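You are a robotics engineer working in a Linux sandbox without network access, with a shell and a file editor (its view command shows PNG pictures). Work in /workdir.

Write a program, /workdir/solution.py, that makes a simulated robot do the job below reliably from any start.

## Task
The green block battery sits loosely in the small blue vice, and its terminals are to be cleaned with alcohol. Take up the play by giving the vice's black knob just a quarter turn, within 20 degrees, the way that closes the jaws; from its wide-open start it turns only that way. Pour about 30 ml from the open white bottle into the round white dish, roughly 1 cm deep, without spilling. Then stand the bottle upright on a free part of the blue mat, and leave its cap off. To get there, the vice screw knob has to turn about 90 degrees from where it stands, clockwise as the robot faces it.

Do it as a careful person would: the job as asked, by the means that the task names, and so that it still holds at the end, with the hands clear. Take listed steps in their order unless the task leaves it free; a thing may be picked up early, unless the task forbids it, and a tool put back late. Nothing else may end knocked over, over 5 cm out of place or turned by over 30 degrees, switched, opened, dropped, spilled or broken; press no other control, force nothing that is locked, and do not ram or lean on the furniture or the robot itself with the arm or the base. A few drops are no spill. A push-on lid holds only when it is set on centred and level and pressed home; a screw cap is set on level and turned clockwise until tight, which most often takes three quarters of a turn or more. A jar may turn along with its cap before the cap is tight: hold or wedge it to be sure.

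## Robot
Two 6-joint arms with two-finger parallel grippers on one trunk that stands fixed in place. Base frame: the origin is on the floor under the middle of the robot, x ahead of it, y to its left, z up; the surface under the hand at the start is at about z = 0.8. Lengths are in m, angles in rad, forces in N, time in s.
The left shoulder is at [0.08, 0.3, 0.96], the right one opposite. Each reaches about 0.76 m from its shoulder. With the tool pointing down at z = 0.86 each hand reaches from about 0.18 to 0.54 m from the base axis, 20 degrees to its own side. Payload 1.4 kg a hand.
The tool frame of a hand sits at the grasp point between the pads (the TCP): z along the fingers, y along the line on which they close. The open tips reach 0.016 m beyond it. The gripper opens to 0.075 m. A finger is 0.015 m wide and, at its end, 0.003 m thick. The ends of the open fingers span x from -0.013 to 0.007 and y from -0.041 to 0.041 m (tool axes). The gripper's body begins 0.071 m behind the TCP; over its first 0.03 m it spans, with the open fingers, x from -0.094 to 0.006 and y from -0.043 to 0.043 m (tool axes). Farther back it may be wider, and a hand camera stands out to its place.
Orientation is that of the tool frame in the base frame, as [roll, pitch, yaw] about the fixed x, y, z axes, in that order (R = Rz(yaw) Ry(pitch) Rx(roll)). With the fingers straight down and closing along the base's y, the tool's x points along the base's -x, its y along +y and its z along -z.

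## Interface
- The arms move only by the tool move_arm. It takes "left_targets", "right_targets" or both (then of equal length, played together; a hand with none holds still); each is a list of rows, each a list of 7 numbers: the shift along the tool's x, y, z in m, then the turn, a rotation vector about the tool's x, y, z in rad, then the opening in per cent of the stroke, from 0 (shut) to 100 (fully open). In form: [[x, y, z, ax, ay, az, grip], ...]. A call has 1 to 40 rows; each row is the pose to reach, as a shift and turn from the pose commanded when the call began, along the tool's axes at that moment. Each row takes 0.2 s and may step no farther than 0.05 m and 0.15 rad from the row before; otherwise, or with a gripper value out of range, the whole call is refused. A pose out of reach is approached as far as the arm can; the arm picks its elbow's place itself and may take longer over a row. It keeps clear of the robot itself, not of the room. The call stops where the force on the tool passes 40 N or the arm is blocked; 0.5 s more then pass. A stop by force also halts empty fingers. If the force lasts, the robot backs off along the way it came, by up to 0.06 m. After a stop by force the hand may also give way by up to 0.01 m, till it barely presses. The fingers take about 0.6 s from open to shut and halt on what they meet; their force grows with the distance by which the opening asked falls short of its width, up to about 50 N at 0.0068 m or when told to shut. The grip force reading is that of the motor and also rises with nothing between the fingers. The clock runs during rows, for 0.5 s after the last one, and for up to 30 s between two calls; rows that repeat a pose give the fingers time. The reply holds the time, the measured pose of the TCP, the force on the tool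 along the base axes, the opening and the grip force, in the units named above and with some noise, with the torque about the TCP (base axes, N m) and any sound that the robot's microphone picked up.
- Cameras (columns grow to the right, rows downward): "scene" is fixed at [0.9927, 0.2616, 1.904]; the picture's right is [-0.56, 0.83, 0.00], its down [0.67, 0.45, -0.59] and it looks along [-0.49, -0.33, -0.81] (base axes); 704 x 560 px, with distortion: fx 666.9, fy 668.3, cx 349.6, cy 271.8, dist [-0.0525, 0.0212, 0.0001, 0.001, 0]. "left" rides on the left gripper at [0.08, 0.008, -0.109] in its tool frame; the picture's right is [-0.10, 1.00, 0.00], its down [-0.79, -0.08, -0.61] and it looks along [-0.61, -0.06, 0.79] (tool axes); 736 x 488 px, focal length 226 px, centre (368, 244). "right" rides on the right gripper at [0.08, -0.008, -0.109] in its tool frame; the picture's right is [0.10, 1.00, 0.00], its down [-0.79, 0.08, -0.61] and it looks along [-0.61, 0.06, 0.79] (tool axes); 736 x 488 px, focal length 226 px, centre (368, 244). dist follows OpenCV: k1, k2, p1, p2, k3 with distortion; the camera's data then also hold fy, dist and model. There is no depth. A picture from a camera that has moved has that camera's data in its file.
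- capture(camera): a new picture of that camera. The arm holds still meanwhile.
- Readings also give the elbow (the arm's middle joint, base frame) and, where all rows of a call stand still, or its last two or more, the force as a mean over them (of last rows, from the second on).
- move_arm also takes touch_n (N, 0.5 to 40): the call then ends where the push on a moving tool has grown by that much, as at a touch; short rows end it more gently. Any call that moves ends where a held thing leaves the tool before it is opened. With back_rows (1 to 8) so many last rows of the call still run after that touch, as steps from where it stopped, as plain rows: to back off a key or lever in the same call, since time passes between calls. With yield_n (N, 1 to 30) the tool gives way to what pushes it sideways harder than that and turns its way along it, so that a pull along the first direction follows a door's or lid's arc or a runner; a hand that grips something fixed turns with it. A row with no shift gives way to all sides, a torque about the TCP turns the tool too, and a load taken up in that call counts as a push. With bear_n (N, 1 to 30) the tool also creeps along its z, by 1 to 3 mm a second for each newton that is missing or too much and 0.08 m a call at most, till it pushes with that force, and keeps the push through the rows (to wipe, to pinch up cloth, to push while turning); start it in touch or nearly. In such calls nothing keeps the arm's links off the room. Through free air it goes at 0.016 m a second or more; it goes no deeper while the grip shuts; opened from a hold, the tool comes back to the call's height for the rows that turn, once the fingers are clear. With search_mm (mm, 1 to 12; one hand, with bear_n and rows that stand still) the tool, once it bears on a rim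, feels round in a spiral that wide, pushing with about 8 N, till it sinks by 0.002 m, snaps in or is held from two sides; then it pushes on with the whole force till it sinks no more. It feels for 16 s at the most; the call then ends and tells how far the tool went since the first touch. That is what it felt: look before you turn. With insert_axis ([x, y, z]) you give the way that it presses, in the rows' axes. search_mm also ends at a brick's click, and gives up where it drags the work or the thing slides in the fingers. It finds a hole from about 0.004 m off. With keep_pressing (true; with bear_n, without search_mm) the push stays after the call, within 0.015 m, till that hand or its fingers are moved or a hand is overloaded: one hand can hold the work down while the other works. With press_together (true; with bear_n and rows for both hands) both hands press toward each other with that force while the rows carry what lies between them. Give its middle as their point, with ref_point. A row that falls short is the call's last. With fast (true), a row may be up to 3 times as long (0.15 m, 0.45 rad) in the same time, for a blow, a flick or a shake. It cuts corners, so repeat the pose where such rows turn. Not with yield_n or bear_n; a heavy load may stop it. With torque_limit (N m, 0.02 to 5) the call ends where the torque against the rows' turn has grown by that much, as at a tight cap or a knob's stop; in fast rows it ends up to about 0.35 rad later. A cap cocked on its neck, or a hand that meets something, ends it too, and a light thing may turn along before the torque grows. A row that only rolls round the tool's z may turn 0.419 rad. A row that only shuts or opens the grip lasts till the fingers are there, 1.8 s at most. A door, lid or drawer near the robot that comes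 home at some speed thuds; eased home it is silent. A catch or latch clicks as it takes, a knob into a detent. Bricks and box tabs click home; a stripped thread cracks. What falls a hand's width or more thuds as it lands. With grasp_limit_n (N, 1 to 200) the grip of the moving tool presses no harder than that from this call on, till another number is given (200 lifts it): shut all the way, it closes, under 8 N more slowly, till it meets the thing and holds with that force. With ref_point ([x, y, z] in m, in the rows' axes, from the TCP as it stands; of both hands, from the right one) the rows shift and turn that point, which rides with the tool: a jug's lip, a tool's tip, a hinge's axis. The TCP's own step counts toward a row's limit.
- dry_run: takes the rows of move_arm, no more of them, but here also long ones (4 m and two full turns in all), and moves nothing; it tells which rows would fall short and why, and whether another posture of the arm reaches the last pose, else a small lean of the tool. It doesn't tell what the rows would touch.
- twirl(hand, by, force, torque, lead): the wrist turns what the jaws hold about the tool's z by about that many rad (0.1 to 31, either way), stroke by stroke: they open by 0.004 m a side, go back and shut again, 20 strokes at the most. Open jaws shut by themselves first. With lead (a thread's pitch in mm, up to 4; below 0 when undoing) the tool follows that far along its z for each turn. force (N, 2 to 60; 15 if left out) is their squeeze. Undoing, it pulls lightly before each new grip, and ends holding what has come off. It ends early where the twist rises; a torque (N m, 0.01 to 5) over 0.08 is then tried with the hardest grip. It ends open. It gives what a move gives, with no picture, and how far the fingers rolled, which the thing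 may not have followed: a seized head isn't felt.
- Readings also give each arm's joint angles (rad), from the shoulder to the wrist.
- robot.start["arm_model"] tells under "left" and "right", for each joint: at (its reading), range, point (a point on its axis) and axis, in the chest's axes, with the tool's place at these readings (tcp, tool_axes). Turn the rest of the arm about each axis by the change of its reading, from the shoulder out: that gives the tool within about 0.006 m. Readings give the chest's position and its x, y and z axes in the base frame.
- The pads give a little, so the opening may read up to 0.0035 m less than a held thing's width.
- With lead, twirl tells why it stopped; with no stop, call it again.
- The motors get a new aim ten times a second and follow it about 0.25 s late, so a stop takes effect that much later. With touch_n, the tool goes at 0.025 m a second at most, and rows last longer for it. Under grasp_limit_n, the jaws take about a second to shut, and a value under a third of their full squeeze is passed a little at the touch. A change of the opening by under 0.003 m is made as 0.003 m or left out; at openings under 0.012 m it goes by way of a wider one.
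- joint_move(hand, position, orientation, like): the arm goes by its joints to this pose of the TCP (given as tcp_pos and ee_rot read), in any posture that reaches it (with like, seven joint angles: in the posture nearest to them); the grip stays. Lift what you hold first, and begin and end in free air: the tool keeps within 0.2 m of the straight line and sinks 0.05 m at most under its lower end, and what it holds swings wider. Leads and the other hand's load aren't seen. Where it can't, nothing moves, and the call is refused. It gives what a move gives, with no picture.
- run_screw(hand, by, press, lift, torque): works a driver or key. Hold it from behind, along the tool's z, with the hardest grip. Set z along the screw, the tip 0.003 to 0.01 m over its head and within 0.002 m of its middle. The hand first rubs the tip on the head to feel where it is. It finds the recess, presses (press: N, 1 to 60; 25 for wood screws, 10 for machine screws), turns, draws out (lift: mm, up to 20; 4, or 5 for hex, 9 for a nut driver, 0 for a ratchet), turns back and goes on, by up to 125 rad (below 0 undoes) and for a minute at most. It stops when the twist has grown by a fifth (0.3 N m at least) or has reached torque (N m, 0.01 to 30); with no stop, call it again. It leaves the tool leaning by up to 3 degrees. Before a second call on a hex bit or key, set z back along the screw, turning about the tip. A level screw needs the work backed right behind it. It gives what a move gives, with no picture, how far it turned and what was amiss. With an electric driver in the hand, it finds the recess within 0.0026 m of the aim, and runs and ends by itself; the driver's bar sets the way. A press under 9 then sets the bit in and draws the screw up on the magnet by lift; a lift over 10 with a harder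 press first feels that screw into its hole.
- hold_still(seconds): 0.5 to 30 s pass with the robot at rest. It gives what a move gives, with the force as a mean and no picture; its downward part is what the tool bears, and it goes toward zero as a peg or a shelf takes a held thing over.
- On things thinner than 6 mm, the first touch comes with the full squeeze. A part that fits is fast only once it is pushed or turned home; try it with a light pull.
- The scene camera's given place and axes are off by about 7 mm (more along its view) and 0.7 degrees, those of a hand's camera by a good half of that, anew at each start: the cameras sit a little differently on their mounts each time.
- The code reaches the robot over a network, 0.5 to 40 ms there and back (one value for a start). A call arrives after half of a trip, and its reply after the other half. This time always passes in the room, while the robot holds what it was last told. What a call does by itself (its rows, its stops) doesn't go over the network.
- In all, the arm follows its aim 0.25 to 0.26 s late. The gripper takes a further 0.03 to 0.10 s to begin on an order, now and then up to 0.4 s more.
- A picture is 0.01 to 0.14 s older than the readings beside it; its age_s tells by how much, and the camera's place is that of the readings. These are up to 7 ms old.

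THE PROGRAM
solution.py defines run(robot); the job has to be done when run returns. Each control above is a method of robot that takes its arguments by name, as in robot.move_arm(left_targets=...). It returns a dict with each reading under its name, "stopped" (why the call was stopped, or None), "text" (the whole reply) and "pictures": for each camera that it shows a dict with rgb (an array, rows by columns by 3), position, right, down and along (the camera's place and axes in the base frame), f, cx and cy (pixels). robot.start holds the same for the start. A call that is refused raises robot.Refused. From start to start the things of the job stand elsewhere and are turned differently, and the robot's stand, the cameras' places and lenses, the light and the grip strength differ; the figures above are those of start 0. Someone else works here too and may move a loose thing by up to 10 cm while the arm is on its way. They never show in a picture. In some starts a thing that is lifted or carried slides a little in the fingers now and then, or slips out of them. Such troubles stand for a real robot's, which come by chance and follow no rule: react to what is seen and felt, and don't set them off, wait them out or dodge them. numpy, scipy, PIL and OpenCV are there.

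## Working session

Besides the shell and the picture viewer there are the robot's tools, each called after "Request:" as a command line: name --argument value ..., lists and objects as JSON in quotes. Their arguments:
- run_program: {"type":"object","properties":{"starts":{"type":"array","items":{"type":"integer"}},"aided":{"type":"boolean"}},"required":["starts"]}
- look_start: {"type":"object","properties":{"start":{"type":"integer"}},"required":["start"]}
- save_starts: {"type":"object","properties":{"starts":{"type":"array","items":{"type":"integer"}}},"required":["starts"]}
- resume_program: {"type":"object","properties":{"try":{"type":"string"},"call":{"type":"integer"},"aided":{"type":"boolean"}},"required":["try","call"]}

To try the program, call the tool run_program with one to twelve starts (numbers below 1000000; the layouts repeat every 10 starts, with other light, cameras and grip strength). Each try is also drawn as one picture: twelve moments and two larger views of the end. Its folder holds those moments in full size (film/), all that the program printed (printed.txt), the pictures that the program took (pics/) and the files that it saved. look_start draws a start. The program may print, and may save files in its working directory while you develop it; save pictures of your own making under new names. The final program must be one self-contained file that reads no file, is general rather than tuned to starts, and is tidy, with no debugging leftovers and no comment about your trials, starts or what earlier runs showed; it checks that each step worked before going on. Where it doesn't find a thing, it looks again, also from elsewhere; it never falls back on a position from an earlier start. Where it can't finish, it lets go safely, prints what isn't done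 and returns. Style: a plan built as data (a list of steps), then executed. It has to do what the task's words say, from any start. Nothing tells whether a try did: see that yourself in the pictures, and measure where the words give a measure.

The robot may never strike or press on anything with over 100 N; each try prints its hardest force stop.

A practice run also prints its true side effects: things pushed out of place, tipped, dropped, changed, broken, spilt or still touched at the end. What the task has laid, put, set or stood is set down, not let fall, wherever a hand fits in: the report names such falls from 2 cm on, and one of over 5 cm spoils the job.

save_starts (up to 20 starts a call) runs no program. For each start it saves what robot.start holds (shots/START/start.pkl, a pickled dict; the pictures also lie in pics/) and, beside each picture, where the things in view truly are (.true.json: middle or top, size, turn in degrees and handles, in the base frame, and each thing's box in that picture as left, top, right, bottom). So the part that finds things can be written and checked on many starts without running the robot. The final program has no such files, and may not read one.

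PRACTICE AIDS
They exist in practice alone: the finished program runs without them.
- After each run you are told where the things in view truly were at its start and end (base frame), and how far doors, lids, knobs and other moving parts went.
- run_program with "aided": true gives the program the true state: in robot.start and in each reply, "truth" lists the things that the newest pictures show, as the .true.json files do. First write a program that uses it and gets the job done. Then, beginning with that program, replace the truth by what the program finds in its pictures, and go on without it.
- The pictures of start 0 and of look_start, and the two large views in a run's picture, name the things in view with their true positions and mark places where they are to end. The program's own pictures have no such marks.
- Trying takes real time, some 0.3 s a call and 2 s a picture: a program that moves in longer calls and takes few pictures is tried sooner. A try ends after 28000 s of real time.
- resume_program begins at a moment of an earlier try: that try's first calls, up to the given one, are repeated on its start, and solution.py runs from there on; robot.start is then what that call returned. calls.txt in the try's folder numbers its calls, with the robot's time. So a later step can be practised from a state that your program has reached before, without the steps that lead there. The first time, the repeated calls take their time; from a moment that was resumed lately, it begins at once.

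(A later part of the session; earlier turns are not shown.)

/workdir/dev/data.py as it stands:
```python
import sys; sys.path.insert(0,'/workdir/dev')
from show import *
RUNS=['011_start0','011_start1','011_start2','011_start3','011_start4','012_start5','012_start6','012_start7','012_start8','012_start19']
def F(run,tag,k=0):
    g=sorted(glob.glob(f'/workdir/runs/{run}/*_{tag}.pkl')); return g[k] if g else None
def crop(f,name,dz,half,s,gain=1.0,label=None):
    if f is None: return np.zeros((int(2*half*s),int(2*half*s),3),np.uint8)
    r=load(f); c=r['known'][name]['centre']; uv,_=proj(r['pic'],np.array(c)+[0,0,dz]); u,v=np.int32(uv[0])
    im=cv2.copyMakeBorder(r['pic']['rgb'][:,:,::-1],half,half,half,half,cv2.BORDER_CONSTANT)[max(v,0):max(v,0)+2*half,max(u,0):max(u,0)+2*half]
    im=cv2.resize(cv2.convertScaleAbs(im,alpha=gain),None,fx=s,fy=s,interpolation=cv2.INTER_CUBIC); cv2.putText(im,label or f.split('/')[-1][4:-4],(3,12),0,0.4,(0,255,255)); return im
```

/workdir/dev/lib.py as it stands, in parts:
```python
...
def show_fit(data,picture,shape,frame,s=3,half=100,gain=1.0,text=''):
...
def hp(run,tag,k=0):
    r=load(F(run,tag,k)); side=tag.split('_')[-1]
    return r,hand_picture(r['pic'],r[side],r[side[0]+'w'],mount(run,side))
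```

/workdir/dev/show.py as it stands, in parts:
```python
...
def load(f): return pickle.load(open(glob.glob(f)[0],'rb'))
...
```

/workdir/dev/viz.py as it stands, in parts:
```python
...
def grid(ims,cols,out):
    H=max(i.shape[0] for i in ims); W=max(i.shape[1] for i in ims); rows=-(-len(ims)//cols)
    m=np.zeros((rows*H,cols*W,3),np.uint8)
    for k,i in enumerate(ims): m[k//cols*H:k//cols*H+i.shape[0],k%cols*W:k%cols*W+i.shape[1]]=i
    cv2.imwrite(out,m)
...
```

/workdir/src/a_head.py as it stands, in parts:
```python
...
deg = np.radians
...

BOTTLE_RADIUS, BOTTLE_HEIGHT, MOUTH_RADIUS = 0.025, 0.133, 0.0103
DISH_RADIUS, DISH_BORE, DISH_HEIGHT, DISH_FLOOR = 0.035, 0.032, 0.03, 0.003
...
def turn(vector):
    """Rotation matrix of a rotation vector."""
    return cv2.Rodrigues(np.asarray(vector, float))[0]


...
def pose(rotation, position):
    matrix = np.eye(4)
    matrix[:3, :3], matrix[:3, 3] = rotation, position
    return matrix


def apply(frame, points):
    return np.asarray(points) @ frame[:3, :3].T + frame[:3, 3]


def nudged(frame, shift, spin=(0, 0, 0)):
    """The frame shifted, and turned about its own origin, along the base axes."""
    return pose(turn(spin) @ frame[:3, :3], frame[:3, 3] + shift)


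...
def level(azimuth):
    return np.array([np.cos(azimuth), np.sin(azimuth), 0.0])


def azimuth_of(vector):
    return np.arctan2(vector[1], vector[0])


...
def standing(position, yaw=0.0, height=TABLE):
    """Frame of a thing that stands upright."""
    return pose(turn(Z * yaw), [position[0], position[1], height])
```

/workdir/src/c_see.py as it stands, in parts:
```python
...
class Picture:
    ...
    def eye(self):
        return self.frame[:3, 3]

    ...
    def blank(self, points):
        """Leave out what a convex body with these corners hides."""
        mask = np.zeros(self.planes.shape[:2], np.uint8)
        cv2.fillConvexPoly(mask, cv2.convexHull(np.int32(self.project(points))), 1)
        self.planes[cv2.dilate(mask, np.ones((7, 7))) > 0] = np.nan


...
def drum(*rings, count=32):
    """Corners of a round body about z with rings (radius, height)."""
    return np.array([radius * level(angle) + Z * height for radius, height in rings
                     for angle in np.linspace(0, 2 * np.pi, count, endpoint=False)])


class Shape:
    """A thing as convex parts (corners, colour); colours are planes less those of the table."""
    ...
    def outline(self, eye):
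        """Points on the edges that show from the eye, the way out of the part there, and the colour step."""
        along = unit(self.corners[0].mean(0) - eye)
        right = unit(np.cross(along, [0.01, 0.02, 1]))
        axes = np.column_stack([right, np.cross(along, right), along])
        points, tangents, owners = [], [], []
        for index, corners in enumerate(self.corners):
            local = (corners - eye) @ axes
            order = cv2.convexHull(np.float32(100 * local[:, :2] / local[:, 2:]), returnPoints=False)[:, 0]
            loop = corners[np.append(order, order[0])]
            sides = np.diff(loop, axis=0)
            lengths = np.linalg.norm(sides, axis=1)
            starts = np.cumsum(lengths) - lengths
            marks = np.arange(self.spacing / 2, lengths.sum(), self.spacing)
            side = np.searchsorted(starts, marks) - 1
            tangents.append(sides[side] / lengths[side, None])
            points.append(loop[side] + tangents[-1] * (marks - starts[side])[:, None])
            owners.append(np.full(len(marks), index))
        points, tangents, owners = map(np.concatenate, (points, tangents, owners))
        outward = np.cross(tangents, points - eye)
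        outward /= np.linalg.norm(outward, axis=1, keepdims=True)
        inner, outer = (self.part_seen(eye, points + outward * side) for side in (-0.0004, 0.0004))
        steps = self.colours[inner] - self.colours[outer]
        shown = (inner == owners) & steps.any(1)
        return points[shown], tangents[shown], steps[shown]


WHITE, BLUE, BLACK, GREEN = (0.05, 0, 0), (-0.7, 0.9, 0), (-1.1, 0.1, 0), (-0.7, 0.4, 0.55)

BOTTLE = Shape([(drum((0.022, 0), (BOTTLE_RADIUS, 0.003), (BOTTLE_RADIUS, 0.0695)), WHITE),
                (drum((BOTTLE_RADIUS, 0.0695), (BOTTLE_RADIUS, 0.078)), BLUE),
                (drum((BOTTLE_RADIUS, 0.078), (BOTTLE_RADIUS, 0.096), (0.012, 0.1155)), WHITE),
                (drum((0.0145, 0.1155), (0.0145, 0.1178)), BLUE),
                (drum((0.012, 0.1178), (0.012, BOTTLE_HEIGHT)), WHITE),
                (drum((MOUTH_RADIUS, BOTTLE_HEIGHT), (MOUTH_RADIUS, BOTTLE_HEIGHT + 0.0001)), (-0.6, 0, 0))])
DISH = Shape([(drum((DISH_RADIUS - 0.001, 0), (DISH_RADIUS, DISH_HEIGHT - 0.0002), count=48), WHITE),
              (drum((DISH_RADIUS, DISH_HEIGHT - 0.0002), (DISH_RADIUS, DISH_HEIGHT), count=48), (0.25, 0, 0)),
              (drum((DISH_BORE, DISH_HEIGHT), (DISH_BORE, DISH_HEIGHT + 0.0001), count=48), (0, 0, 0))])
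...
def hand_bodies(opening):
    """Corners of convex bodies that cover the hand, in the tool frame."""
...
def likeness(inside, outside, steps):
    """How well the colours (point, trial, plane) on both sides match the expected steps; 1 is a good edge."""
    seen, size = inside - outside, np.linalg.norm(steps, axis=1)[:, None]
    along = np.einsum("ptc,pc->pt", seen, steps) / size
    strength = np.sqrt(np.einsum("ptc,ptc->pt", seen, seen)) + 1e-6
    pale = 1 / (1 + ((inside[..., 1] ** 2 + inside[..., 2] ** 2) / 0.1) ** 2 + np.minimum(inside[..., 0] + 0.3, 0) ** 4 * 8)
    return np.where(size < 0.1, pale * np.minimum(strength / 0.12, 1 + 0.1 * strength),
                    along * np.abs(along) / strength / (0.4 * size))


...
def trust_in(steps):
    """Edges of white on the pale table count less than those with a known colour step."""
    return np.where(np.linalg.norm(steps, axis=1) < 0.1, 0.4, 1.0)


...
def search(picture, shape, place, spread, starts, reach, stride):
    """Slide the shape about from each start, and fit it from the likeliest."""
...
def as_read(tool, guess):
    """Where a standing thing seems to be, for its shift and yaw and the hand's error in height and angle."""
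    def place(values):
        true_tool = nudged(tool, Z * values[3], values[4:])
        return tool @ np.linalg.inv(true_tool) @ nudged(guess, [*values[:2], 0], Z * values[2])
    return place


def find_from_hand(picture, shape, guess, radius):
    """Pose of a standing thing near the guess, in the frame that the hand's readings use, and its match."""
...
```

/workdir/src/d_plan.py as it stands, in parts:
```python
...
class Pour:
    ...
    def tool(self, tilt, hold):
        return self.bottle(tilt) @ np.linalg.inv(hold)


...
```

```bash
cd /workdir; cat > dev/t_hold.py <<'EOF'
import sys; sys.path.insert(0,'/workdir/dev')
from lib import *
ims=[]; ims2=[]
for run in RUNS:
    r,p=hp(run,'bottlenear_right'); c=r['known']['alcohol bottle']['centre']; B,q,_,v=find_from_hand(p,BOTTLE,standing(c),0.025)
    r=load(F(run,'around_right')); hold0=np.linalg.inv(r['right'])@B; hold0[1,3]=0
    print(run)
    mid=pose(np.eye(3),[0,0,0.064]); first=None
    for tag in ('held','lifted','wait','t50','t70','hold','after','premat','overmat'):
        r,p=hp(run,tag+'_right'); base=hold0 if first is None else first
        place=lambda u:p.tool@pose(turn(u[3:]),u[:3])@base
        sp=np.array([.008,.002,.008,.03,.08,.03])
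        u,q=search(p,BOTTLE,place,sp,[np.zeros(6)],24,2); H=np.linalg.inv(p.tool)@place(u)
        if first is None: first=H
        d=np.linalg.inv(first)@H
        if tag in('held','wait','t70','hold','overmat') or np.abs(d[:3,3]).max()>.003: print('   ',tag,f'{q:.2f}',(u[:3]*1000).round(1),np.degrees(u[3:]).round(1),'mouth moved',((apply(d,Z*.133)-Z*.133)*1000).round(1))
        if tag in('held','t70','overmat'): ims.append(show_fit(r['pic'],p,BOTTLE,place(u),s=1.0,half=130,text=f'{run[4:]} {tag} {q:.2f}'))
grid(ims,6,'/tmp/a.png')
EOF
python dev/t_hold.py
```

```text
011_start0
    held 0.40 [ 1.   0.5 -1.6] [-0.  -4.6  0.3] mouth moved [-0. -0.  0.]
    wait 0.39 [-1.1  0.6  0.4] [-0.1 -1.4  0.2] mouth moved [-0.9 -0.6  0.4]
    t70 0.43 [-0.5 -0.2 -0.5] [-0.2 -0.4  0.2] mouth moved [ 0.  -1.   0.5]
    hold 0.42 [-0.6 -0.3 -0.8] [-0.2 -0.4  0.1] mouth moved [-0.1 -1.1  0.9]
    overmat 0.37 [-0.4  0.3 -0.9] [-0.2 -2.1  0.5] mouth moved [-1.6 -2.9  0.3]
011_start1
    held 0.40 [-1.4  0.9  0.4] [-0.1  0.2  0.3] mouth moved [-0.  0.  0.]
    wait 0.45 [-0.1 -0.3  0.7] [-0.2 -0.2  0.1] mouth moved [ 0.7 -0.2 -0.2]
    t70 0.40 [ 0.6  0.1 -0. ] [-0.3  0.2  0.2] mouth moved [ 0.1 -0.2 -0.6]
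    hold 0.40 [-0.4 -0.4  1.1] [-0.3  0.1  0.3] mouth moved [ 1.6 -0.1 -0.1]
    overmat 0.38 [-1.1  0.4  0.8] [-0.2 -0.9  0.2] mouth moved [-0.   0.1  0.7]
011_start2
    held 0.43 [ 0.2 -0.2 -1.2] [-0.2 -1.7  0.3] mouth moved [0. 0. 0.]
    wait 0.41 [-0.9  0.1  0.8] [ 0.1 -0.7 -0.2] mouth moved [-0.1  0.4  0.3]
    t50 0.45 [-2.8  0.5  2.4] [ 0.3 -0.8 -0.2] mouth moved [0.7 2.4 1.3]
    t70 0.43 [-2.6  0.2  1.6] [ 0.3 -1.7 -0.2] mouth moved [-0.3  0.8  1.3]
    hold 0.42 [-1.8  0.3  1.6] [ 0.3 -0.9 -0.3] mouth moved [0.1 1.4 0.7]
    overmat 0.37 [ 0.1 -0.3  0.4] [ 0.2 -0.5 -0.5] mouth moved [-0.5 -0.  -0.3]
011_start3
    held 0.40 [-1.1 -0.6 -0.6] [ 0.1 -4.7 -0.3] mouth moved [0. 0. 0.]
    wait 0.44 [ 1.2 -0.5 -1.7] [ 0.2 -0.5 -0.2] mouth moved [-1.6 -2.4 -0.2]
    t70 0.47 [ 0.4 -0.4 -0.1] [ 0.1 -0.4 -0.3] mouth moved [-0.5 -0.6 -0.3]
    hold 0.47 [ 0.2 -0.   0.1] [-0.  -0.1  0.1] mouth moved [-0.  -0.3 -0.3]
    overmat 0.39 [ 1.8 -0.3 -1.6] [-0.  -1.1  0. ] mouth moved [-2.1 -3.2 -0.8]
011_start4
    held 0.43 [ 1.4  0.1 -2.2] [ 0.  -1.1 -0.2] mouth moved [-0. -0. -0.]
    lifted 0.45 [-3.5  0.4  2.3] [ 0.2 -1.9 -0.1] mouth moved [0.8 1.1 2. ]
    wait 0.42 [-1.   0.2  0.2] [ 0.2 -0.9 -0.4] mouth moved [-0.8  0.6  0.7]
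    t50 0.44 [-2.3  0.4  2. ] [ 0.1 -1.1  0.2] mouth moved [1.2 0.8 1.1]
    t70 0.42 [-0.7  0.7  0.2] [ 0.1 -1.6 -0.1] mouth moved [-1.8  0.1  0.5]
    hold 0.43 [-1.5  0.7  1.1] [ 0.1 -1.7  0.1] mouth moved [-0.8  0.4  0.7]
    overmat 0.39 [-0.4  0.4  0. ] [ 0.2 -0.6 -0.4] mouth moved [-0.9  0.5  0.3]
012_start5
    held 0.44 [-1.9  0.9 -1.4] [-0.3 -1.8  0.6] mouth moved [-0. -0.  0.]
    wait 0.44 [-0.8 -0.6  1. ] [-0.1 -0.5  0.2] mouth moved [ 0.9 -0.6  0.2]
    t70 0.41 [-0.3 -0.1  0.2] [-0.  -1.1  0.1] mouth moved [-0.8 -0.5  0.2]
    hold 0.42 [-1.1 -0.5  0.7] [ 0.  -0.7 -0. ] mouth moved [ 0.5 -0.3  0.6]
    after 0.41 [ 0.6 -0.6  0.5] [ 0.  -4.8  0.1] mouth moved [-5.  -2.5 -1.2]
    premat 0.43 [-0.1 -0.   0.7] [ 0.1 -5.4 -0.2] mouth moved [-5.6 -1.8 -0.7]
    overmat 0.34 [ 2.9 -0.4 -0.9] [ 0.2 -3.3 -0.5] mouth moved [-5.7 -1.9 -2.4]
012_start6
    held 0.51 [ 2.4 -0.4  1.2] [-0.4  2.8  1. ] mouth moved [0. 0. 0.]
    lifted 0.54 [-2.1  0.2  1.6] [-0.  -1.4  0.2] mouth moved [0.5 0.6 1.3]
    wait 0.52 [-0.4 -0.4  0.4] [-0.  -0.1  0.1] mouth moved [ 0.7 -0.   0.3]
    t50 0.50 [-2.3 -0.2  1.3] [ 0.  -2.   0.2] mouth moved [ 0.3 -0.1  1.5]
    t70 0.46 [-2.  -0.4  0.7] [ 0.  -2.   0.2] mouth moved [ 0.1 -0.8  1.5]
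    hold 0.52 [-1.9 -0.9  0.7] [ 0.1 -2.  -0. ] mouth moved [ 0.3 -1.   1.4]
    premat 0.50 [-2.   0.4  0.4] [-0.1 -2.5  0.4] mouth moved [-0.8 -1.1  1.6]
    overmat 0.47 [ 0.8  0.5 -1. ] [ 0.  -0.9 -0. ] mouth moved [-1.8 -1.4 -0.4]
012_start7
    held 0.43 [-0.1  0.7 -1.6] [ 0.2 -1.4 -0.4] mouth moved [-0. -0.  0.]
    wait 0.46 [-0.4  0.1  0.5] [ 0.  -0.4 -0. ] mouth moved [0.  0.3 0.1]
    t70 0.44 [ 0.5 -0.5 -0.5] [-0.2 -0.3  0.2] mouth moved [-0.1 -1.3 -0.2]
    hold 0.46 [-0.1 -0.6  0.4] [-0.1  0.3  0.2] mouth moved [ 1.1 -0.1 -0.1]
    overmat 0.39 [-0.8  0.  -0. ] [ 0.  -1.1 -0. ] mouth moved [-0.7 -0.6  0.7]
012_start8
    held 0.42 [-0.2  0.5 -3.2] [-0.2 -1.1  0.4] mouth moved [0. 0. 0.]
    lifted 0.47 [ 2.5  0.1 -2.5] [-0.1  1.3  0.2] mouth moved [-0.7 -1.7 -1.2]
    wait 0.49 [ 2.7 -0.  -2.3] [-0.2  1.3  0.5] mouth moved [-0.2 -1.9 -1.4]
    t50 0.47 [ 3.2 -0.2 -3.8] [-0.2  0.6  0.5] mouth moved [-1.1 -4.  -1.2]
    t70 0.45 [ 3.1  0.  -3.9] [-0.2  0.7  0.5] mouth moved [-1.2 -3.9 -1.1]
    hold 0.45 [ 2.7 -0.1 -3.7] [ 0.   0.5 -0.1] mouth moved [-1.7 -3.6 -0.8]
    premat 0.43 [ 3.8  0.3 -5. ] [-0.  -1.   0.1] mouth moved [-3.2 -6.4 -1.2]
    overmat 0.29 [ 5.3 -1.3 -8.1] [ 0.2 -3.8 -0.3] mouth moved [ -5.3 -12.8  -1.2]
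012_start19
    held 0.40 [ 1.1 -0.2 -2.5] [-0.1 -1.8 -0. ] mouth moved [ 0. -0.  0.]
    lifted 0.43 [-3. -0.  2.] [ 0.3 -1.1 -0.6] mouth moved [-0.1  1.9  1.6]
    wait 0.42 [-2.4 -0.3  2. ] [ 0.1 -0.8 -0.3] mouth moved [0.8 1.7 1.2]
    t50 0.38 [2.  0.6 1.4] [ 0.2 -4.5 -0.4] mouth moved [-3.5 -4.3 -3.3]
    t70 0.42 [-0.3  0.8  3.2] [ 0.1 -5.7  0. ] mouth moved [-2.7 -3.4 -2.3]
    hold 0.39 [-0.6  0.4  4.4] [-0.  -4.7  0.2] mouth moved [-1.  -1.6 -2.4]
    after 0.37 [1.5 0.4 1. ] [ 0.3 -4.6 -0.4] mouth moved [-3.5 -4.6 -2.7]
    premat 0.35 [ 0.7 -0.1  1.9] [ 0.3 -4.7 -0.6] mouth moved [-2.8 -3.9 -2.4]
    overmat 0.31 [ 6.4 -0.1  3.7] [ 0.2 -4.8 -0.4] mouth moved [-3.1 -5.  -8.3]
```

View /tmp/a.png

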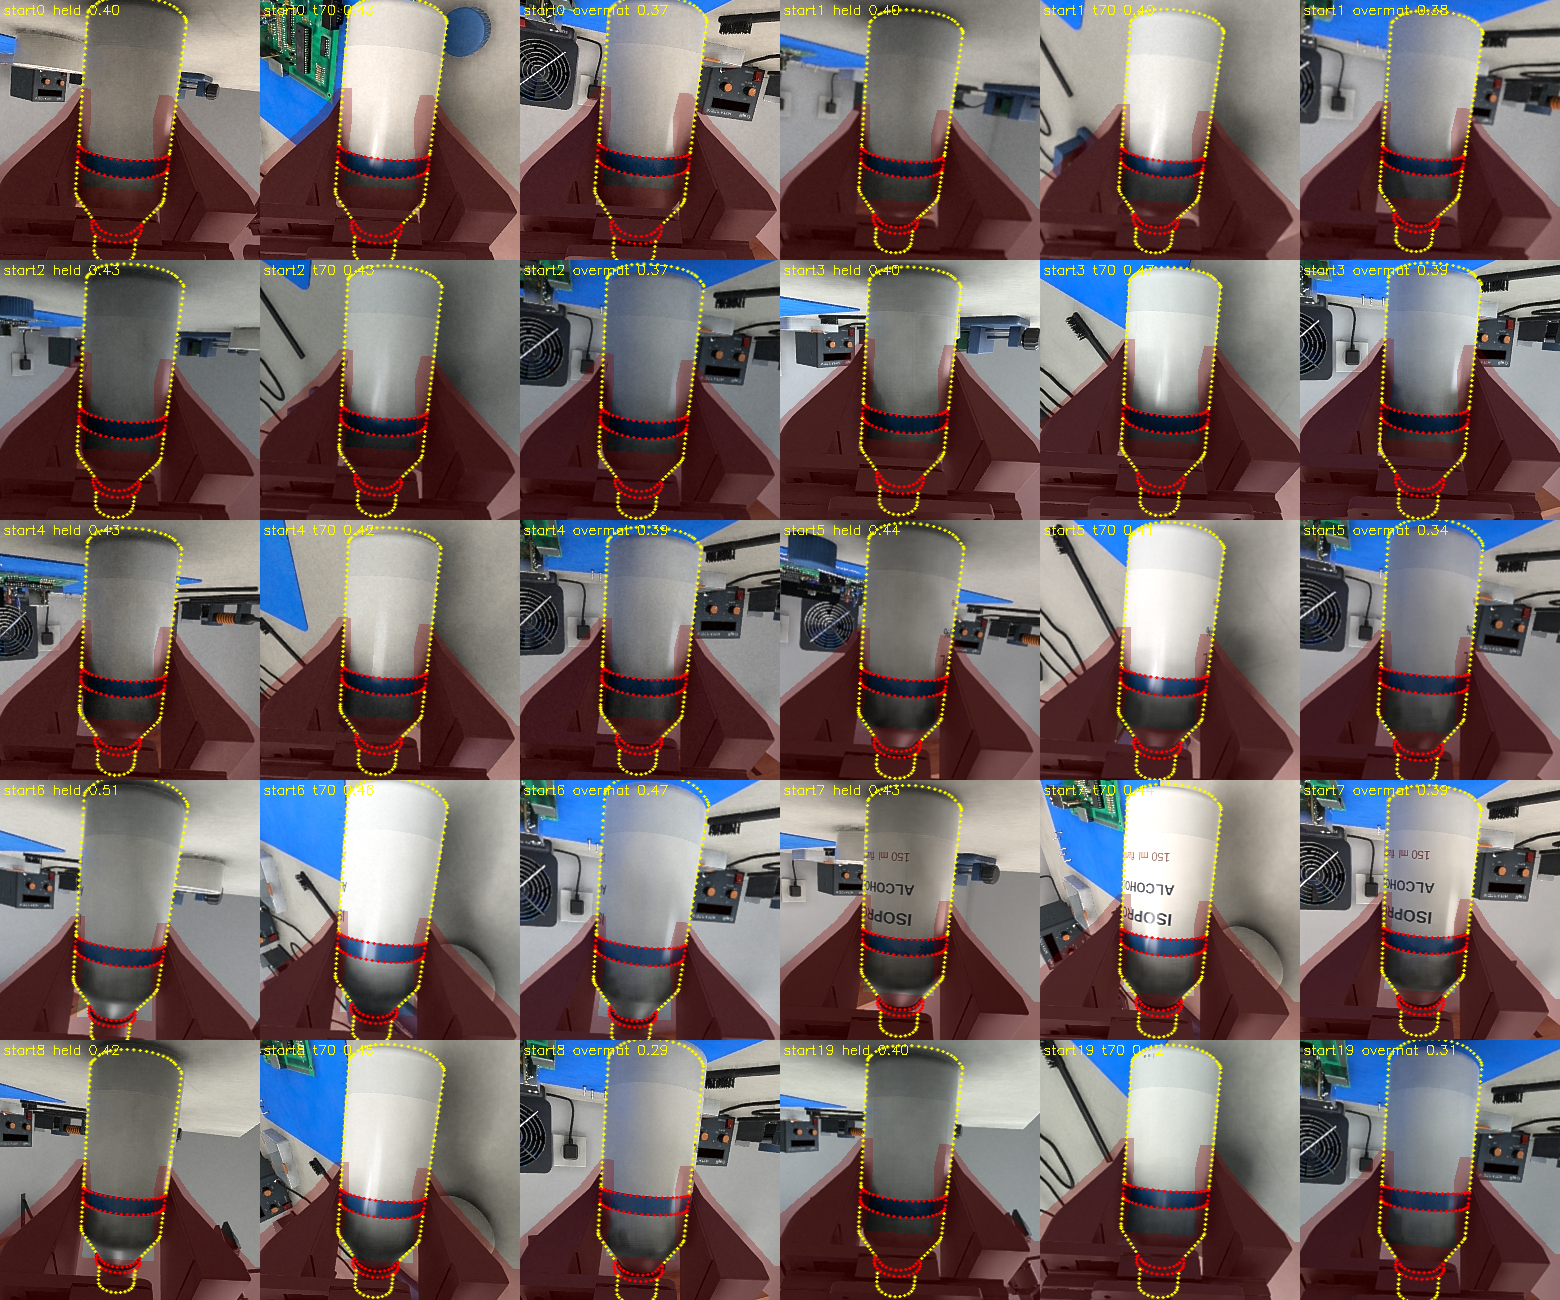

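```bash
cd /workdir; python - <<'EOF'
s=open('src/c_see.py').read()
s=s.replace('''        shown = (inner == owners) & steps.any(1)
''','''        shown = (inner == owners) & steps.any(1)
        steps[(outer == len(self.corners)) & (np.linalg.norm(steps, axis=1) < 0.2)] = 0
''')
s=s.replace('''the way out of the part there, and the colour step."""''','''their tangents, and the colour steps across them.

        The step is zero where a pale part meets the background, which may be lighter or darker.
        """''')
s=s.replace('''(drum((0.022, 0), (BOTTLE_RADIUS, 0.003), (BOTTLE_RADIUS, 0.0695)), WHITE),''','''(drum((0.022, 0), (BOTTLE_RADIUS, 0.003), (BOTTLE_RADIUS, 0.017)), (-0.12, 0, 0)),
                (drum((BOTTLE_RADIUS, 0.017), (BOTTLE_RADIUS, 0.0695)), WHITE),''')
s=s.replace("seen, size = inside - outside, np.linalg.norm(steps, axis=1)[:, None]","seen, size = inside - outside, np.linalg.norm(steps, axis=1)[:, None] + 1e-6")
s=s.replace("** 2) / 0.1) ** 2","** 2) / 0.2) ** 2").replace("np.where(size < 0.1, pale","np.where(size < 0.01, pale").replace("np.where(np.linalg.norm(steps, axis=1) < 0.1, 0.4, 1.0)","np.where(steps.any(1), 1.0, 0.4)")
open('src/c_see.py','w').write(s)
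EOF
for r in 012_start5 012_start19 012_start8; do grep -h "^50\|^70\|^92\|^back\|^after\|^over" runs/$r/log.txt | cut -c1-75;  done; python dev/t_hold.py | grep -A12 "start5\|start8\|start19\|start3" | cut -c1-100
```

```text
50 pred [0.4982 0.0285 0.8945] 50.2 true [0.499, 0.03, 0.892] 52 lag [-0.00
70 pred [0.5023 0.0213 0.8787] 69.4 true [0.505, 0.021, 0.876] 71 lag [-0. 
92.5 pred [0.5027 0.0219 0.8831] 92.7 true [0.505, 0.022, 0.88] 94 lag [-0.
back pred [0.5028 0.0259 0.8756] 69.0 true [0.503, 0.028, 0.872] 68 lag [-0
after pred [ 0.5282 -0.0153  0.9302] 0.5 true [0.528, -0.012, 0.928] 6 lag 
over pred [ 0.6381 -0.0296  0.9004] 0.3 true [0.637, -0.029, 0.897] 6 lag [
50 pred [0.5128 0.0141 0.8933] 50.0 true [0.51, 0.008, 0.886] 46 lag [0.000
70 pred [0.5199 0.0095 0.8788] 70.0 true [0.517, 0.005, 0.871] 66 lag [-0.0
92.5 pred [0.5188 0.0099 0.8824] 92.6 true [0.517, 0.005, 0.873] 89 lag [-0
back pred [0.5162 0.0091 0.868 ] 69.0 true [0.512, 0.006, 0.86] 65 lag [ 0.
after pred [ 0.5485 -0.0253  0.9278] 0.3 true [0.547, -0.027, 0.925] 4 lag 
over pred [ 0.6378 -0.0305  0.8999] 0.2 true [0.638, -0.029, 0.888] 6 lag [
50 pred [0.4577 0.0046 0.8946] 50.0 true [0.46, 0.002, 0.892] 50 lag [-0.00
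70 pred [ 0.459  -0.0037  0.8784] 69.8 true [0.461, -0.007, 0.876] 69 lag [
92.5 pred [ 0.4583 -0.0042  0.8828] 92.6 true [0.461, -0.008, 0.88] 92 lag 
back pred [ 0.4552 -0.0024  0.8742] 70.1 true [0.454, -0.004, 0.872] 69 lag
after pred [ 0.4713 -0.0465  0.928 ] 0.1 true [0.468, -0.047, 0.927] 2 lag 
over pred [0.6376 0.0201 0.8965] 0.1 true [0.629, 0.017, 0.893] 4 lag [-0.0
011_start3
    held 0.40 [-1.7 -0.3 -5.2] [ 0.2 -2.6 -0.4] mouth moved [0. 0. 0.]
    wait 0.36 [-0.1  0.6 -0.5] [-0.2 -0.5  0.3] mouth moved [-0.7 -0.9  0.4]
    t70 0.40 [0.3 0.3 0.1] [-0.2 -0.6  0.3] mouth moved [-0.4 -1.  -0.3]
    hold 0.37 [ 0.4  0.8 -0. ] [-0.3 -0.5  0.6] mouth moved [-0.4 -0.8 -0.3]
    overmat 0.35 [ 0.5  0.6 -0.1] [-0.2  1.   0.3] mouth moved [ 0.7  1.1 -0.5]
011_start4
    held 0.43 [-2.2  0.6 -4.5] [ 0.5 -1.4 -1. ] mouth moved [-0. -0.  0.]
    wait 0.39 [-0.3 -0.  -0.1] [ 0.1 -0.2 -0.1] mouth moved [-0.3  0.   0.3]
    t70 0.41 [-0.2 -0.1  0.3] [ 0.1 -0.4  0. ] mouth moved [-0.  -0.2  0.1]
    hold 0.40 [-0.2 -0.1  0.8] [ 0.  -0.7  0.1] mouth moved [-0.  -0.3 -0.1]
    overmat 0.39 [-0.4  1.2  0.3] [-0.4 -0.   0.8] mouth moved [0.4 0.1 0.3]
012_start5
    held 0.44 [-4.9  1.2  1.8] [-0.3  2.4  0.7] mouth moved [ 0. -0.  0.]
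    wait 0.33 [-0.5 -0.8  1.1] [0.1 0.5 0. ] mouth moved [ 2.  -0.1 -0. ]
    t50 0.37 [0.2 0.2 0.7] [ 0.1  3.7 -0.2] mouth moved [ 4.7  2.2 -0.9]
    t70 0.33 [ 0.7 -0.7  0.7] [-0.1  3.6  0.2] mouth moved [ 4.9  0.7 -1.3]
    hold 0.35 [-1.  -1.5  0.3] [ 0.2 -2.3 -0.2] mouth moved [-1.6 -1.8  0.9]
    overmat 0.36 [ 1.1 -0.2  2. ] [-0.  -2.2  0.1] mouth moved [-1.1 -0.8 -1.7]
012_start6
    held 0.51 [-0.7 -0.7 -3.3] [-0.3 -0.7  0.8] mouth moved [0. 0. 0.]
    wait 0.43 [-0.2 -0.5  0.1] [ 0.2  0.2 -0.2] mouth moved [0.3 0.1 0.1]
    t70 0.36 [ 0.3 -0.6 -1.3] [ 0.3 -0.8 -0.3] mouth moved [-1.1 -1.8  0.3]
    hold 0.39 [ 2.  -1.  -2.7] [ 0.2  0.1 -0.1] mouth moved [-1.4 -3.  -0.6]
    overmat 0.43 [ 1.   0.8 -1.4] [-0.1 -0.8  0.1] mouth moved [-2.1 -1.6 -0.3]
--
012_start8
    held 0.46 [-0.5 -0.  -4.3] [-0.2 -1.3  0.4] mouth moved [-0.  0.  0.]
    wait 0.40 [ 0.2  1.1 -0.7] [-0.8 -0.3  1.5] mouth moved [ 0.2 -1.3  0.1]
    t50 0.39 [ 0.1  1.7 -0.6] [-0.5  0.8  0.9] mouth moved [-0.3  0.5  0.1]
    t70 0.38 [-0.1  1.8 -0.9] [-0.6  0.1  1. ] mouth moved [-0.7 -0.4  0.5]
    hold 0.40 [-0.4 -0.8 -0.3] [0.1 0.8 0. ] mouth moved [1.1 0.3 0.4]
    after 0.36 [ 1.   1.9 -2.4] [-0.6 -1.   0.9] mouth moved [-2.2 -3.   0.2]
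    premat 0.37 [ 1.5  1.5 -2.3] [-0.4  0.   0.6] mouth moved [-1.8 -2.1 -0.3]
    overmat 0.16 [ 1.6  3.4 -3.2] [-0.8 -1.8  1.3] mouth moved [-4.  -4.2  0. ]
012_start19
    held 0.43 [-2.5  0.7 -3.3] [ 0.5 -0.1 -0.9] mouth moved [-0.  0.  0.]
    wait 0.35 [ 0.2 -0.6  0.1] [ 0.3  0.1 -0.4] mouth moved [ 0.1  0.1 -0.2]
    t50 0.34 [4.3 0.4 2.4] [ 0.   0.8 -0. ] mouth moved [ 0.2  1.6 -4.9]
    t70 0.31 [4.6 0.4 2.6] [-0.2  1.8  0.3] mouth moved [ 1.3  2.4 -5.3]
    hold 0.29 [ 5.  -0.   2.5] [-0.3  1.6  0.7] mouth moved [ 1.9  1.5 -5.6]
    after 0.30 [ 4.5 -0.3  1.9] [-0.2  2.9  0.5] mouth moved [ 2.6  2.9 -5. ]
    premat 0.32 [ 3.4 -0.3  2.5] [ 0.   0.7 -0.1] mouth moved [ 0.8  1.5 -4.2]
    overmat 0.35 [7.5 0.5 5.6] [-0.1 -2.4  0.1] mouth moved [-1.1 -1.  -9.2]
```

```bash
cd /workdir; cat > dev/opt2.py <<'EOF'
import sys; sys.path.insert(0,'/workdir/dev')
from lib import *
def bottle(p):
    R=0.025; Rl=p['rl']
    return Shape([(drum((p['foot'], 0), (R, p['fz']), (R, p['l0'])), (-0.12,0,0)),(drum((Rl, p['l0']), (Rl, p['b0'])), WHITE),
                (drum((Rl, p['b0']), (Rl, p['b1'])), BLUE),
                (drum((R, p['b1']), (R, p['s0']), (p['r2'], p['n0'])), WHITE),
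                (drum((p['rr'], p['n0']), (p['rr'], p['n1'])), BLUE),
                (drum((p['neck'], p['n1']), (p['neck'], 0.133)), WHITE),
                (drum((p['mouth'], 0.133), (p['mouth'], 0.1331)), (-0.6,0,0))])
P=dict(l0=.017,rl=.025,foot=.022,fz=.003,b0=.0695,b1=.078,s0=.096,r2=.012,n0=.1155,n1=.1178,rr=.0145,neck=.012,mouth=.0103)
S=bottle(P); cases=[]; make=bottle
for run in RUNS:
    for tag in ('bottlefar_right','bottlehigh_right','bottlenear_right'):
        r,p=hp(run,tag); g=standing(r['known']['alcohol bottle']['centre']); f,q,seen,v=find_from_hand(p,S,g,0.025); cases.append([p,as_read(p.tool,g),HAND_SPREAD,v])
    r=load(F(run,'around_right')); hold0=np.linalg.inv(r['right'])@f; hold0[1,3]=0
    for tag in ('wait','t70'):
        r,p=hp(run,tag+'_right'); place=lambda u,p=p,h=hold0:p.tool@pose(turn(u[3:]),u[:3])@h; sp=np.array([.008,.002,.008,.03,.08,.03])
        u,q=search(p,S,place,sp,[np.zeros(6)],24,2); cases.append([p,place,sp,u])
def score(P,keep=False):
    S=make(P); t=0
    for c in cases:
        v,q=fit(c[0],S,c[1],c[2],c[3],(3,2,2) if not keep else (4,3,2,2)); t+=q
        if keep: c[3]=v
    return t/len(cases)
print(score(P))
for step in (0.001,0.001,0.0004):
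    score(P,True); best=score(P)
    for k in P:
        for sg in (1,-1):
            moved=False
            while True:
                Q={**P,k:P[k]+sg*step}
                try: s=score(Q)
                except Exception: break
                if s>best+3e-4: best,P,moved=s,Q,True
                else: break
            if moved: break
    print(step,round(best,3),{k:round(v,4) for k,v in P.items()},flush=True)
EOF
timeout 550 python dev/opt2.py
```

```text
0.5288211000821196
0.001 0.581 {'l0': 0.019, 'rl': 0.025, 'foot': 0.024, 'fz': 0.004, 'b0': 0.0695, 'b1': 0.078, 's0': 0.098, 'r2': 0.013, 'n0': 0.1155, 'n1': 0.1178, 'rr': 0.0135, 'neck': 0.012, 'mouth': 0.0103}
0.001 0.613 {'l0': 0.02, 'rl': 0.025, 'foot': 0.022, 'fz': 0.003, 'b0': 0.0695, 'b1': 0.078, 's0': 0.098, 'r2': 0.013, 'n0': 0.1155, 'n1': 0.1178, 'rr': 0.0135, 'neck': 0.012, 'mouth': 0.0093}
0.0004 0.62 {'l0': 0.02, 'rl': 0.0254, 'foot': 0.022, 'fz': 0.0026, 'b0': 0.0695, 'b1': 0.078, 's0': 0.098, 'r2': 0.0134, 'n0': 0.1155, 'n1': 0.1174, 'rr': 0.0135, 'neck': 0.012, 'mouth': 0.0097}
```

```bash
cd /workdir; python - <<'EOF'
s=open('src/c_see.py').read()
i=s.index('BOTTLE = Shape'); j=s.index('DISH = Shape')
s=s[:i]+'''BOTTLE = Shape([(drum((0.022, 0), (BOTTLE_RADIUS, 0.003), (BOTTLE_RADIUS, 0.02)), (-0.1, 0, 0)),
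                (drum((0.0253, 0.02), (0.0253, 0.0695)), WHITE),
                (drum((0.0253, 0.0695), (0.0253, 0.078)), BLUE),
                (drum((BOTTLE_RADIUS, 0.078), (BOTTLE_RADIUS, 0.098), (0.013, 0.1155)), WHITE),
                (drum((0.014, 0.1155), (0.014, 0.1175)), BLUE),
                (drum((0.012, 0.1175), (0.012, BOTTLE_HEIGHT)), WHITE),
                (drum((MOUTH_RADIUS, BOTTLE_HEIGHT), (MOUTH_RADIUS, BOTTLE_HEIGHT + 0.0001)), (-0.6, 0, 0))])
'''+s[j:]
open('src/c_see.py','w').write(s)
EOF
sed -i 's/0.025, 0.133, 0.0103/0.025, 0.133, 0.01/' src/a_head.py
python dev/t_hold.py | cut -c1-100 | grep -v "premat\|lifted"
cat > dev/t_mouth.py <<'EOF'
import sys; sys.path.insert(0,'/workdir/dev')
from lib import *
ims=[]
for run in RUNS:
    r,p=hp(run,'bottlenear_right'); c=r['known']['alcohol bottle']['centre']; B,q,_,v=find_from_hand(p,BOTTLE,standing(c),0.025)
    r=load(F(run,'around_right')); hold=np.linalg.inv(r['right'])@B; hold[1,3]=0
    r,p=hp(run,'wait_right'); Dt=standing(r['known']['solvent dish']['centre']); D,q,_,_=find_from_hand(p,DISH,Dt,0.025)
    r,p=hp(run,'empty_left'); _,q,seen,_=find_from_hand(p,DISH,Dt,0.025); print(run)
    for tag in ('t50','t70','t77.5'):
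        r,p=hp(run,tag+'_left'); Bt=r['right']@hold
        for b in hand_bodies(0.05)[:0]: p.blank(apply(seen@np.linalg.inv(D)@r['right'],b))
        place=lambda u:seen@np.linalg.inv(D)@nudged(Bt@pose(np.eye(3),Z*0.07),u[:3],u[3:])@pose(np.eye(3),-Z*0.07)
        sp=np.array([.008,.008,.004,.04,.04,.04]); u,q=search(p,BOTTLE,place,sp,[np.zeros(6)],24,2)
        Bv=np.linalg.inv(seen)@place(u); Bk=np.linalg.inv(D)@Bt; tb=r['known']['alcohol bottle']
        ax=level(azimuth_of(Bv[:3,2]))*np.sin(deg(tb['tilt']))+Z*np.cos(deg(tb['tilt'])); mt=np.array(tb['centre'])+ax*0.0665-Dt[:3,3]
        print('   ',tag,f'{q:.2f}','kin err',((apply(Bk,Z*.133)-mt)*1000).round(0),'vis err',((apply(Bv,Z*.133)-mt)*1000).round(0),'tilt',np.degrees(np.arccos([Bk[2,2],Bv[2,2]])).round(0),tb['tilt'])
        ims.append(show_fit(r['pic'],p,BOTTLE,place(u),s=1.4,half=93,text=f'{run[4:]} {tag} {q:.2f}'))
grid(ims,6,'/tmp/a.png')
EOF
python dev/t_mouth.py
```

```text
011_start0
    held 0.49 [ 1.2  0.2 -0.8] [-0.3 -3.   0.7] mouth moved [-0. -0.  0.]
    wait 0.47 [-0.5  0.3  0.1] [-0.2 -1.3  0.5] mouth moved [-0.4 -1.4  0.1]
    t70 0.55 [-0.3 -0.3 -0.4] [-0.2  0.   0.2] mouth moved [ 0.4 -0.5  0.4]
    hold 0.52 [-0.3 -0.4 -0.8] [-0.2  0.   0.1] mouth moved [ 0.2 -0.8  0.7]
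    overmat 0.46 [-0.4  0.4 -0.3] [-0.2 -1.3  0.3] mouth moved [-1.  -1.5  0.2]
011_start1
    held 0.44 [-0.5  0.5 -1. ] [-0.3 -0.5  0.6] mouth moved [-0. -0. -0.]
    wait 0.47 [-0.1 -0.1  1. ] [-0.3  0.7  0.3] mouth moved [ 1.8  0.5 -0.3]
    t70 0.51 [0.6 0.3 0.3] [-0.3  0.9  0.2] mouth moved [ 1.   0.5 -0.6]
    hold 0.49 [-0.1  0.2  0.9] [-0.2  0.5  0. ] mouth moved [ 1.2  0.9 -0.3]
    overmat 0.42 [-0.2  0.3 -0.2] [-0.1 -1.   0.2] mouth moved [-1.1 -0.7  0.3]
011_start2
    held 0.47 [-2.3  0.3  0.3] [ 0.4 -2.8 -0.7] mouth moved [-0. -0.  0.]
    wait 0.51 [-0.3  0.4  0.6] [ 0.2 -0.2 -0.3] mouth moved [-0.4  0.8 -0.1]
    t70 0.54 [0.3 0.5 0.3] [ 0.2  0.7 -0.1] mouth moved [ 0.1  1.4 -0.4]
    hold 0.52 [0.4 0.5 0.5] [ 0.3  0.7 -0.3] mouth moved [-0.   1.6 -0.6]
    overmat 0.46 [-0.   0.4  0.3] [ 0.1 -1.1 -0.1] mouth moved [-1.3 -0.6 -0.2]
011_start3
    held 0.49 [-0.4 -0.6 -0.8] [ 0.2 -3.8 -0.3] mouth moved [0. 0. 0.]
    wait 0.48 [ 0.3 -0.4 -0.7] [ 0.2  0.5 -0.3] mouth moved [-0.   0.   0.1]
    t70 0.57 [ 0.5 -0.5 -0.1] [ 0.1 -0.2 -0.1] mouth moved [-0.1 -0.7 -0.4]
    hold 0.52 [ 0.5 -0.1 -0.1] [-0.  -0.   0.1] mouth moved [-0.1 -0.4 -0.4]
    overmat 0.46 [-0.2  0.3  0.2] [-0.2 -0.6  0.3] mouth moved [-0.3 -0.6  0.1]
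011_start4
    held 0.52 [-0.6  0.8 -0.8] [ 0.5 -2.1 -1. ] mouth moved [-0.  0.  0.]
    wait 0.51 [-0.2  0.2 -0.1] [0.1 0.  0. ] mouth moved [-0.1  0.2  0.2]
    t70 0.53 [0.2 0.2 0.1] [-0.1  0.5  0.6] mouth moved [ 0.8 -0.1 -0.2]
    hold 0.50 [-0.1  0.3  0.5] [-0.1 -0.2  0.5] mouth moved [ 0.3 -0.2 -0.1]
    overmat 0.50 [-0.8  0.4  0. ] [-0.3 -1.6  0.7] mouth moved [-1.3 -1.3  0.7]
012_start5
    held 0.54 [-1.8  0.2 -1.3] [-0.6 -0.9  1.3] mouth moved [ 0. -0.  0.]
    wait 0.48 [-0.6 -0.3  0.8] [ 0.1 -0.5 -0.1] mouth moved [ 0.4 -0.1  0.2]
    t70 0.53 [-0.4  0.1  0.8] [ 0.1 -0.2 -0.1] mouth moved [0.6 0.5 0. ]
    hold 0.49 [-0.6 -0.3  0.2] [ 0.2 -0.7 -0.2] mouth moved [-0.4 -0.1  0.4]
    after 0.41 [0.3 0.4 1.7] [ 0.3 -3.2 -0.4] mouth moved [-2.6  0.1 -1.2]
    overmat 0.46 [ 0.7  0.2 -0.1] [ 0.2 -6.4 -0.3] mouth moved [-7.8 -2.2 -1.1]
012_start6
    held 0.64 [ 1.  -0.3  0.4] [-0.5  2.1  1.4] mouth moved [-0. -0.  0.]
    wait 0.57 [-0.2 -0.4  0.2] [0.  0.1 0.2] mouth moved [ 0.6 -0.1  0.1]
    t70 0.50 [ 0.  -0.6 -0.6] [ 0.2 -0.2 -0.2] mouth moved [-0.1 -0.8  0.2]
    hold 0.52 [ 0.3 -1.1 -0.9] [ 0.2 -0.3 -0.3] mouth moved [-0.2 -1.5  0.1]
    overmat 0.53 [ 0.9  0.6 -1.7] [-0.  -1.9  0.1] mouth moved [-2.8 -2.7 -0.2]
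012_start7
    held 0.51 [ 0.2  0.3 -1.2] [ 0.  -0.  -0.1] mouth moved [-0. -0.  0.]
    wait 0.52 [-0.1  0.1  0.4] [ 0.  -0.2 -0.1] mouth moved [-0.   0.3 -0.1]
    t70 0.50 [ 0.1 -0.2  0.2] [-0.1  0.3 -0. ] mouth moved [ 0.5  0.2 -0.1]
    hold 0.48 [ 0.  -0.3  0.1] [ 0. -0.  0.] mouth moved [ 0.3 -0.2 -0.1]
    overmat 0.50 [-0.3  0.  -0.4] [ 0.  -1.2 -0.1] mouth moved [-1.3 -1.1  0.4]
012_start8
    held 0.57 [ 1.1  0.3 -1.4] [-0.6  0.9  1.1] mouth moved [-0. -0.  0.]
    wait 0.54 [ 0.  -0.3  0.1] [0.  0.3 0.1] mouth moved [ 0.5  0.2 -0.1]
    t70 0.57 [-0.1  0.2 -0.3] [ 0.1  0.8 -0.2] mouth moved [-0.1  0.8  0.2]
    hold 0.56 [-0.4 -0.2 -0.1] [ 0.2  0.7 -0.5] mouth moved [0.1 0.9 0.4]
    overmat 0.46 [ 3.9 -0.2 -7.4] [ 0.3 -4.7 -0.6] mouth moved [ -6.3 -11.8  -0.8]
012_start19
    held 0.49 [-1.4  0.3 -0.8] [ 0.5 -2.5 -0.9] mouth moved [-0.  0.  0.]
    wait 0.49 [0.4 0.3 0.1] [ 0.3  0.6 -0.3] mouth moved [-0.5  0.9 -0.3]
    t50 0.54 [3.  0.4 1.9] [-0.1 -3.1  0.3] mouth moved [-1.8 -3.3 -3.8]
    t70 0.52 [2.7 0.8 2. ] [-0.1 -3.7  0.4] mouth moved [-2.3 -3.8 -3.8]
    hold 0.46 [3.  0.7 2. ] [-0.1 -3.8  0.3] mouth moved [-2.4 -4.  -4. ]
    after 0.45 [2.2 0.3 1.9] [-0.1 -2.8  0.3] mouth moved [-1.4 -2.7 -3.1]
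    overmat 0.45 [6.5 0.1 2.9] [-0.3 -7.4  0.5] mouth moved [-4.1 -9.1 -8.2]
011_start0
    t50 0.38 kin err [ 4.  6. -4.] vis err [ 4. -1. -3.] tilt [50. 49.] 51
    t70 0.24 kin err [ 5.  5. -6.] vis err [17. 16. -9.] tilt [70. 70.] 72
    t77.5 0.13 kin err [ 5.  5. -8.] vis err [ 3. -5. -5.] tilt [78. 78.] 79
011_start1
    t50 0.65 kin err [-0.  2. -1.] vis err [-2.  0. -3.] tilt [50. 52.] 51
    t70 0.39 kin err [-1.  0.  1.] vis err [-3.  2. -0.] tilt [70. 71.] 71
    t77.5 0.38 kin err [-1. -0.  1.] vis err [-3.  1. -0.] tilt [78. 79.] 79
011_start2
    t50 0.37 kin err [ 5.  4. -0.] vis err [ 2.  3. -2.] tilt [50. 50.] 51
    t70 0.36 kin err [ 3.  4. -1.] vis err [-1.  7.  1.] tilt [70. 70.] 71
    t77.5 0.30 kin err [ 2.  5. -1.] vis err [0. 5. 1.] tilt [77. 76.] 79
011_start3
    t50 0.57 kin err [ 6. 16. -3.] vis err [ 7.  6. -2.] tilt [50. 49.] 48
    t70 0.43 kin err [ 6. 16. -5.] vis err [5. 9. 1.] tilt [70. 68.] 69
    t77.5 0.15 kin err [ 0. 13. -7.] vis err [-8. -0. -3.] tilt [78. 78.] 76
011_start4
    t50 0.57 kin err [-2.  8. -2.] vis err [-2.  2. -2.] tilt [50. 48.] 47
    t70 0.41 kin err [-1.  7. -1.] vis err [-1.  2. -1.] tilt [70. 69.] 67
    t77.5 0.38 kin err [-2.  7. -2.] vis err [-1.  1. -2.] tilt [77. 78.] 74
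012_start5
    t50 0.63 kin err [ 4. -1. -3.] vis err [ 0.  0. -3.] tilt [51. 53.] 52
    t70 0.41 kin err [-1. -2. -2.] vis err [-5. -0. -1.] tilt [70. 70.] 71
    t77.5 0.38 kin err [ 3. -1. -1.] vis err [-1.  2. -0.] tilt [78. 80.] 79
012_start6
    t50 0.30 kin err [-0.  3.  0.] vis err [ 6.  5. -3.] tilt [50. 49.] 49
    t70 0.42 kin err [-1.  1.  3.] vis err [ 4. 10.  1.] tilt [70. 70.] 69
    t77.5 0.34 kin err [-3.  1.  4.] vis err [ 2. 12.  2.] tilt [77. 77.] 77
012_start7
    t50 0.57 kin err [ 7.  8. -4.] vis err [-2. -0. -3.] tilt [50. 52.] 51
    t70 0.54 kin err [ 9.  7. -4.] vis err [-1. -0. -1.] tilt [70. 69.] 71
    t77.5 0.41 kin err [10.  7. -5.] vis err [ 0. -0. -2.] tilt [78. 80.] 79
012_start8
    t50 0.52 kin err [2. 3. 2.] vis err [ 4.  4. -1.] tilt [50. 50.] 50
    t70 0.49 kin err [1. 2. 3.] vis err [ 4.  6. -0.] tilt [70. 70.] 69
    t77.5 0.37 kin err [0. 1. 4.] vis err [4. 5. 0.] tilt [77. 78.] 77
012_start19
    t50 0.65 kin err [-0. 11. -2.] vis err [-3.  1. -2.] tilt [50. 47.] 46
    t70 0.41 kin err [-3.  4. -4.] vis err [-8. -1. -1.] tilt [70. 68.] 66
    t77.5 0.37 kin err [ 1.  7. -3.] vis err [-3.  1. -0.] tilt [77. 76.] 74
```

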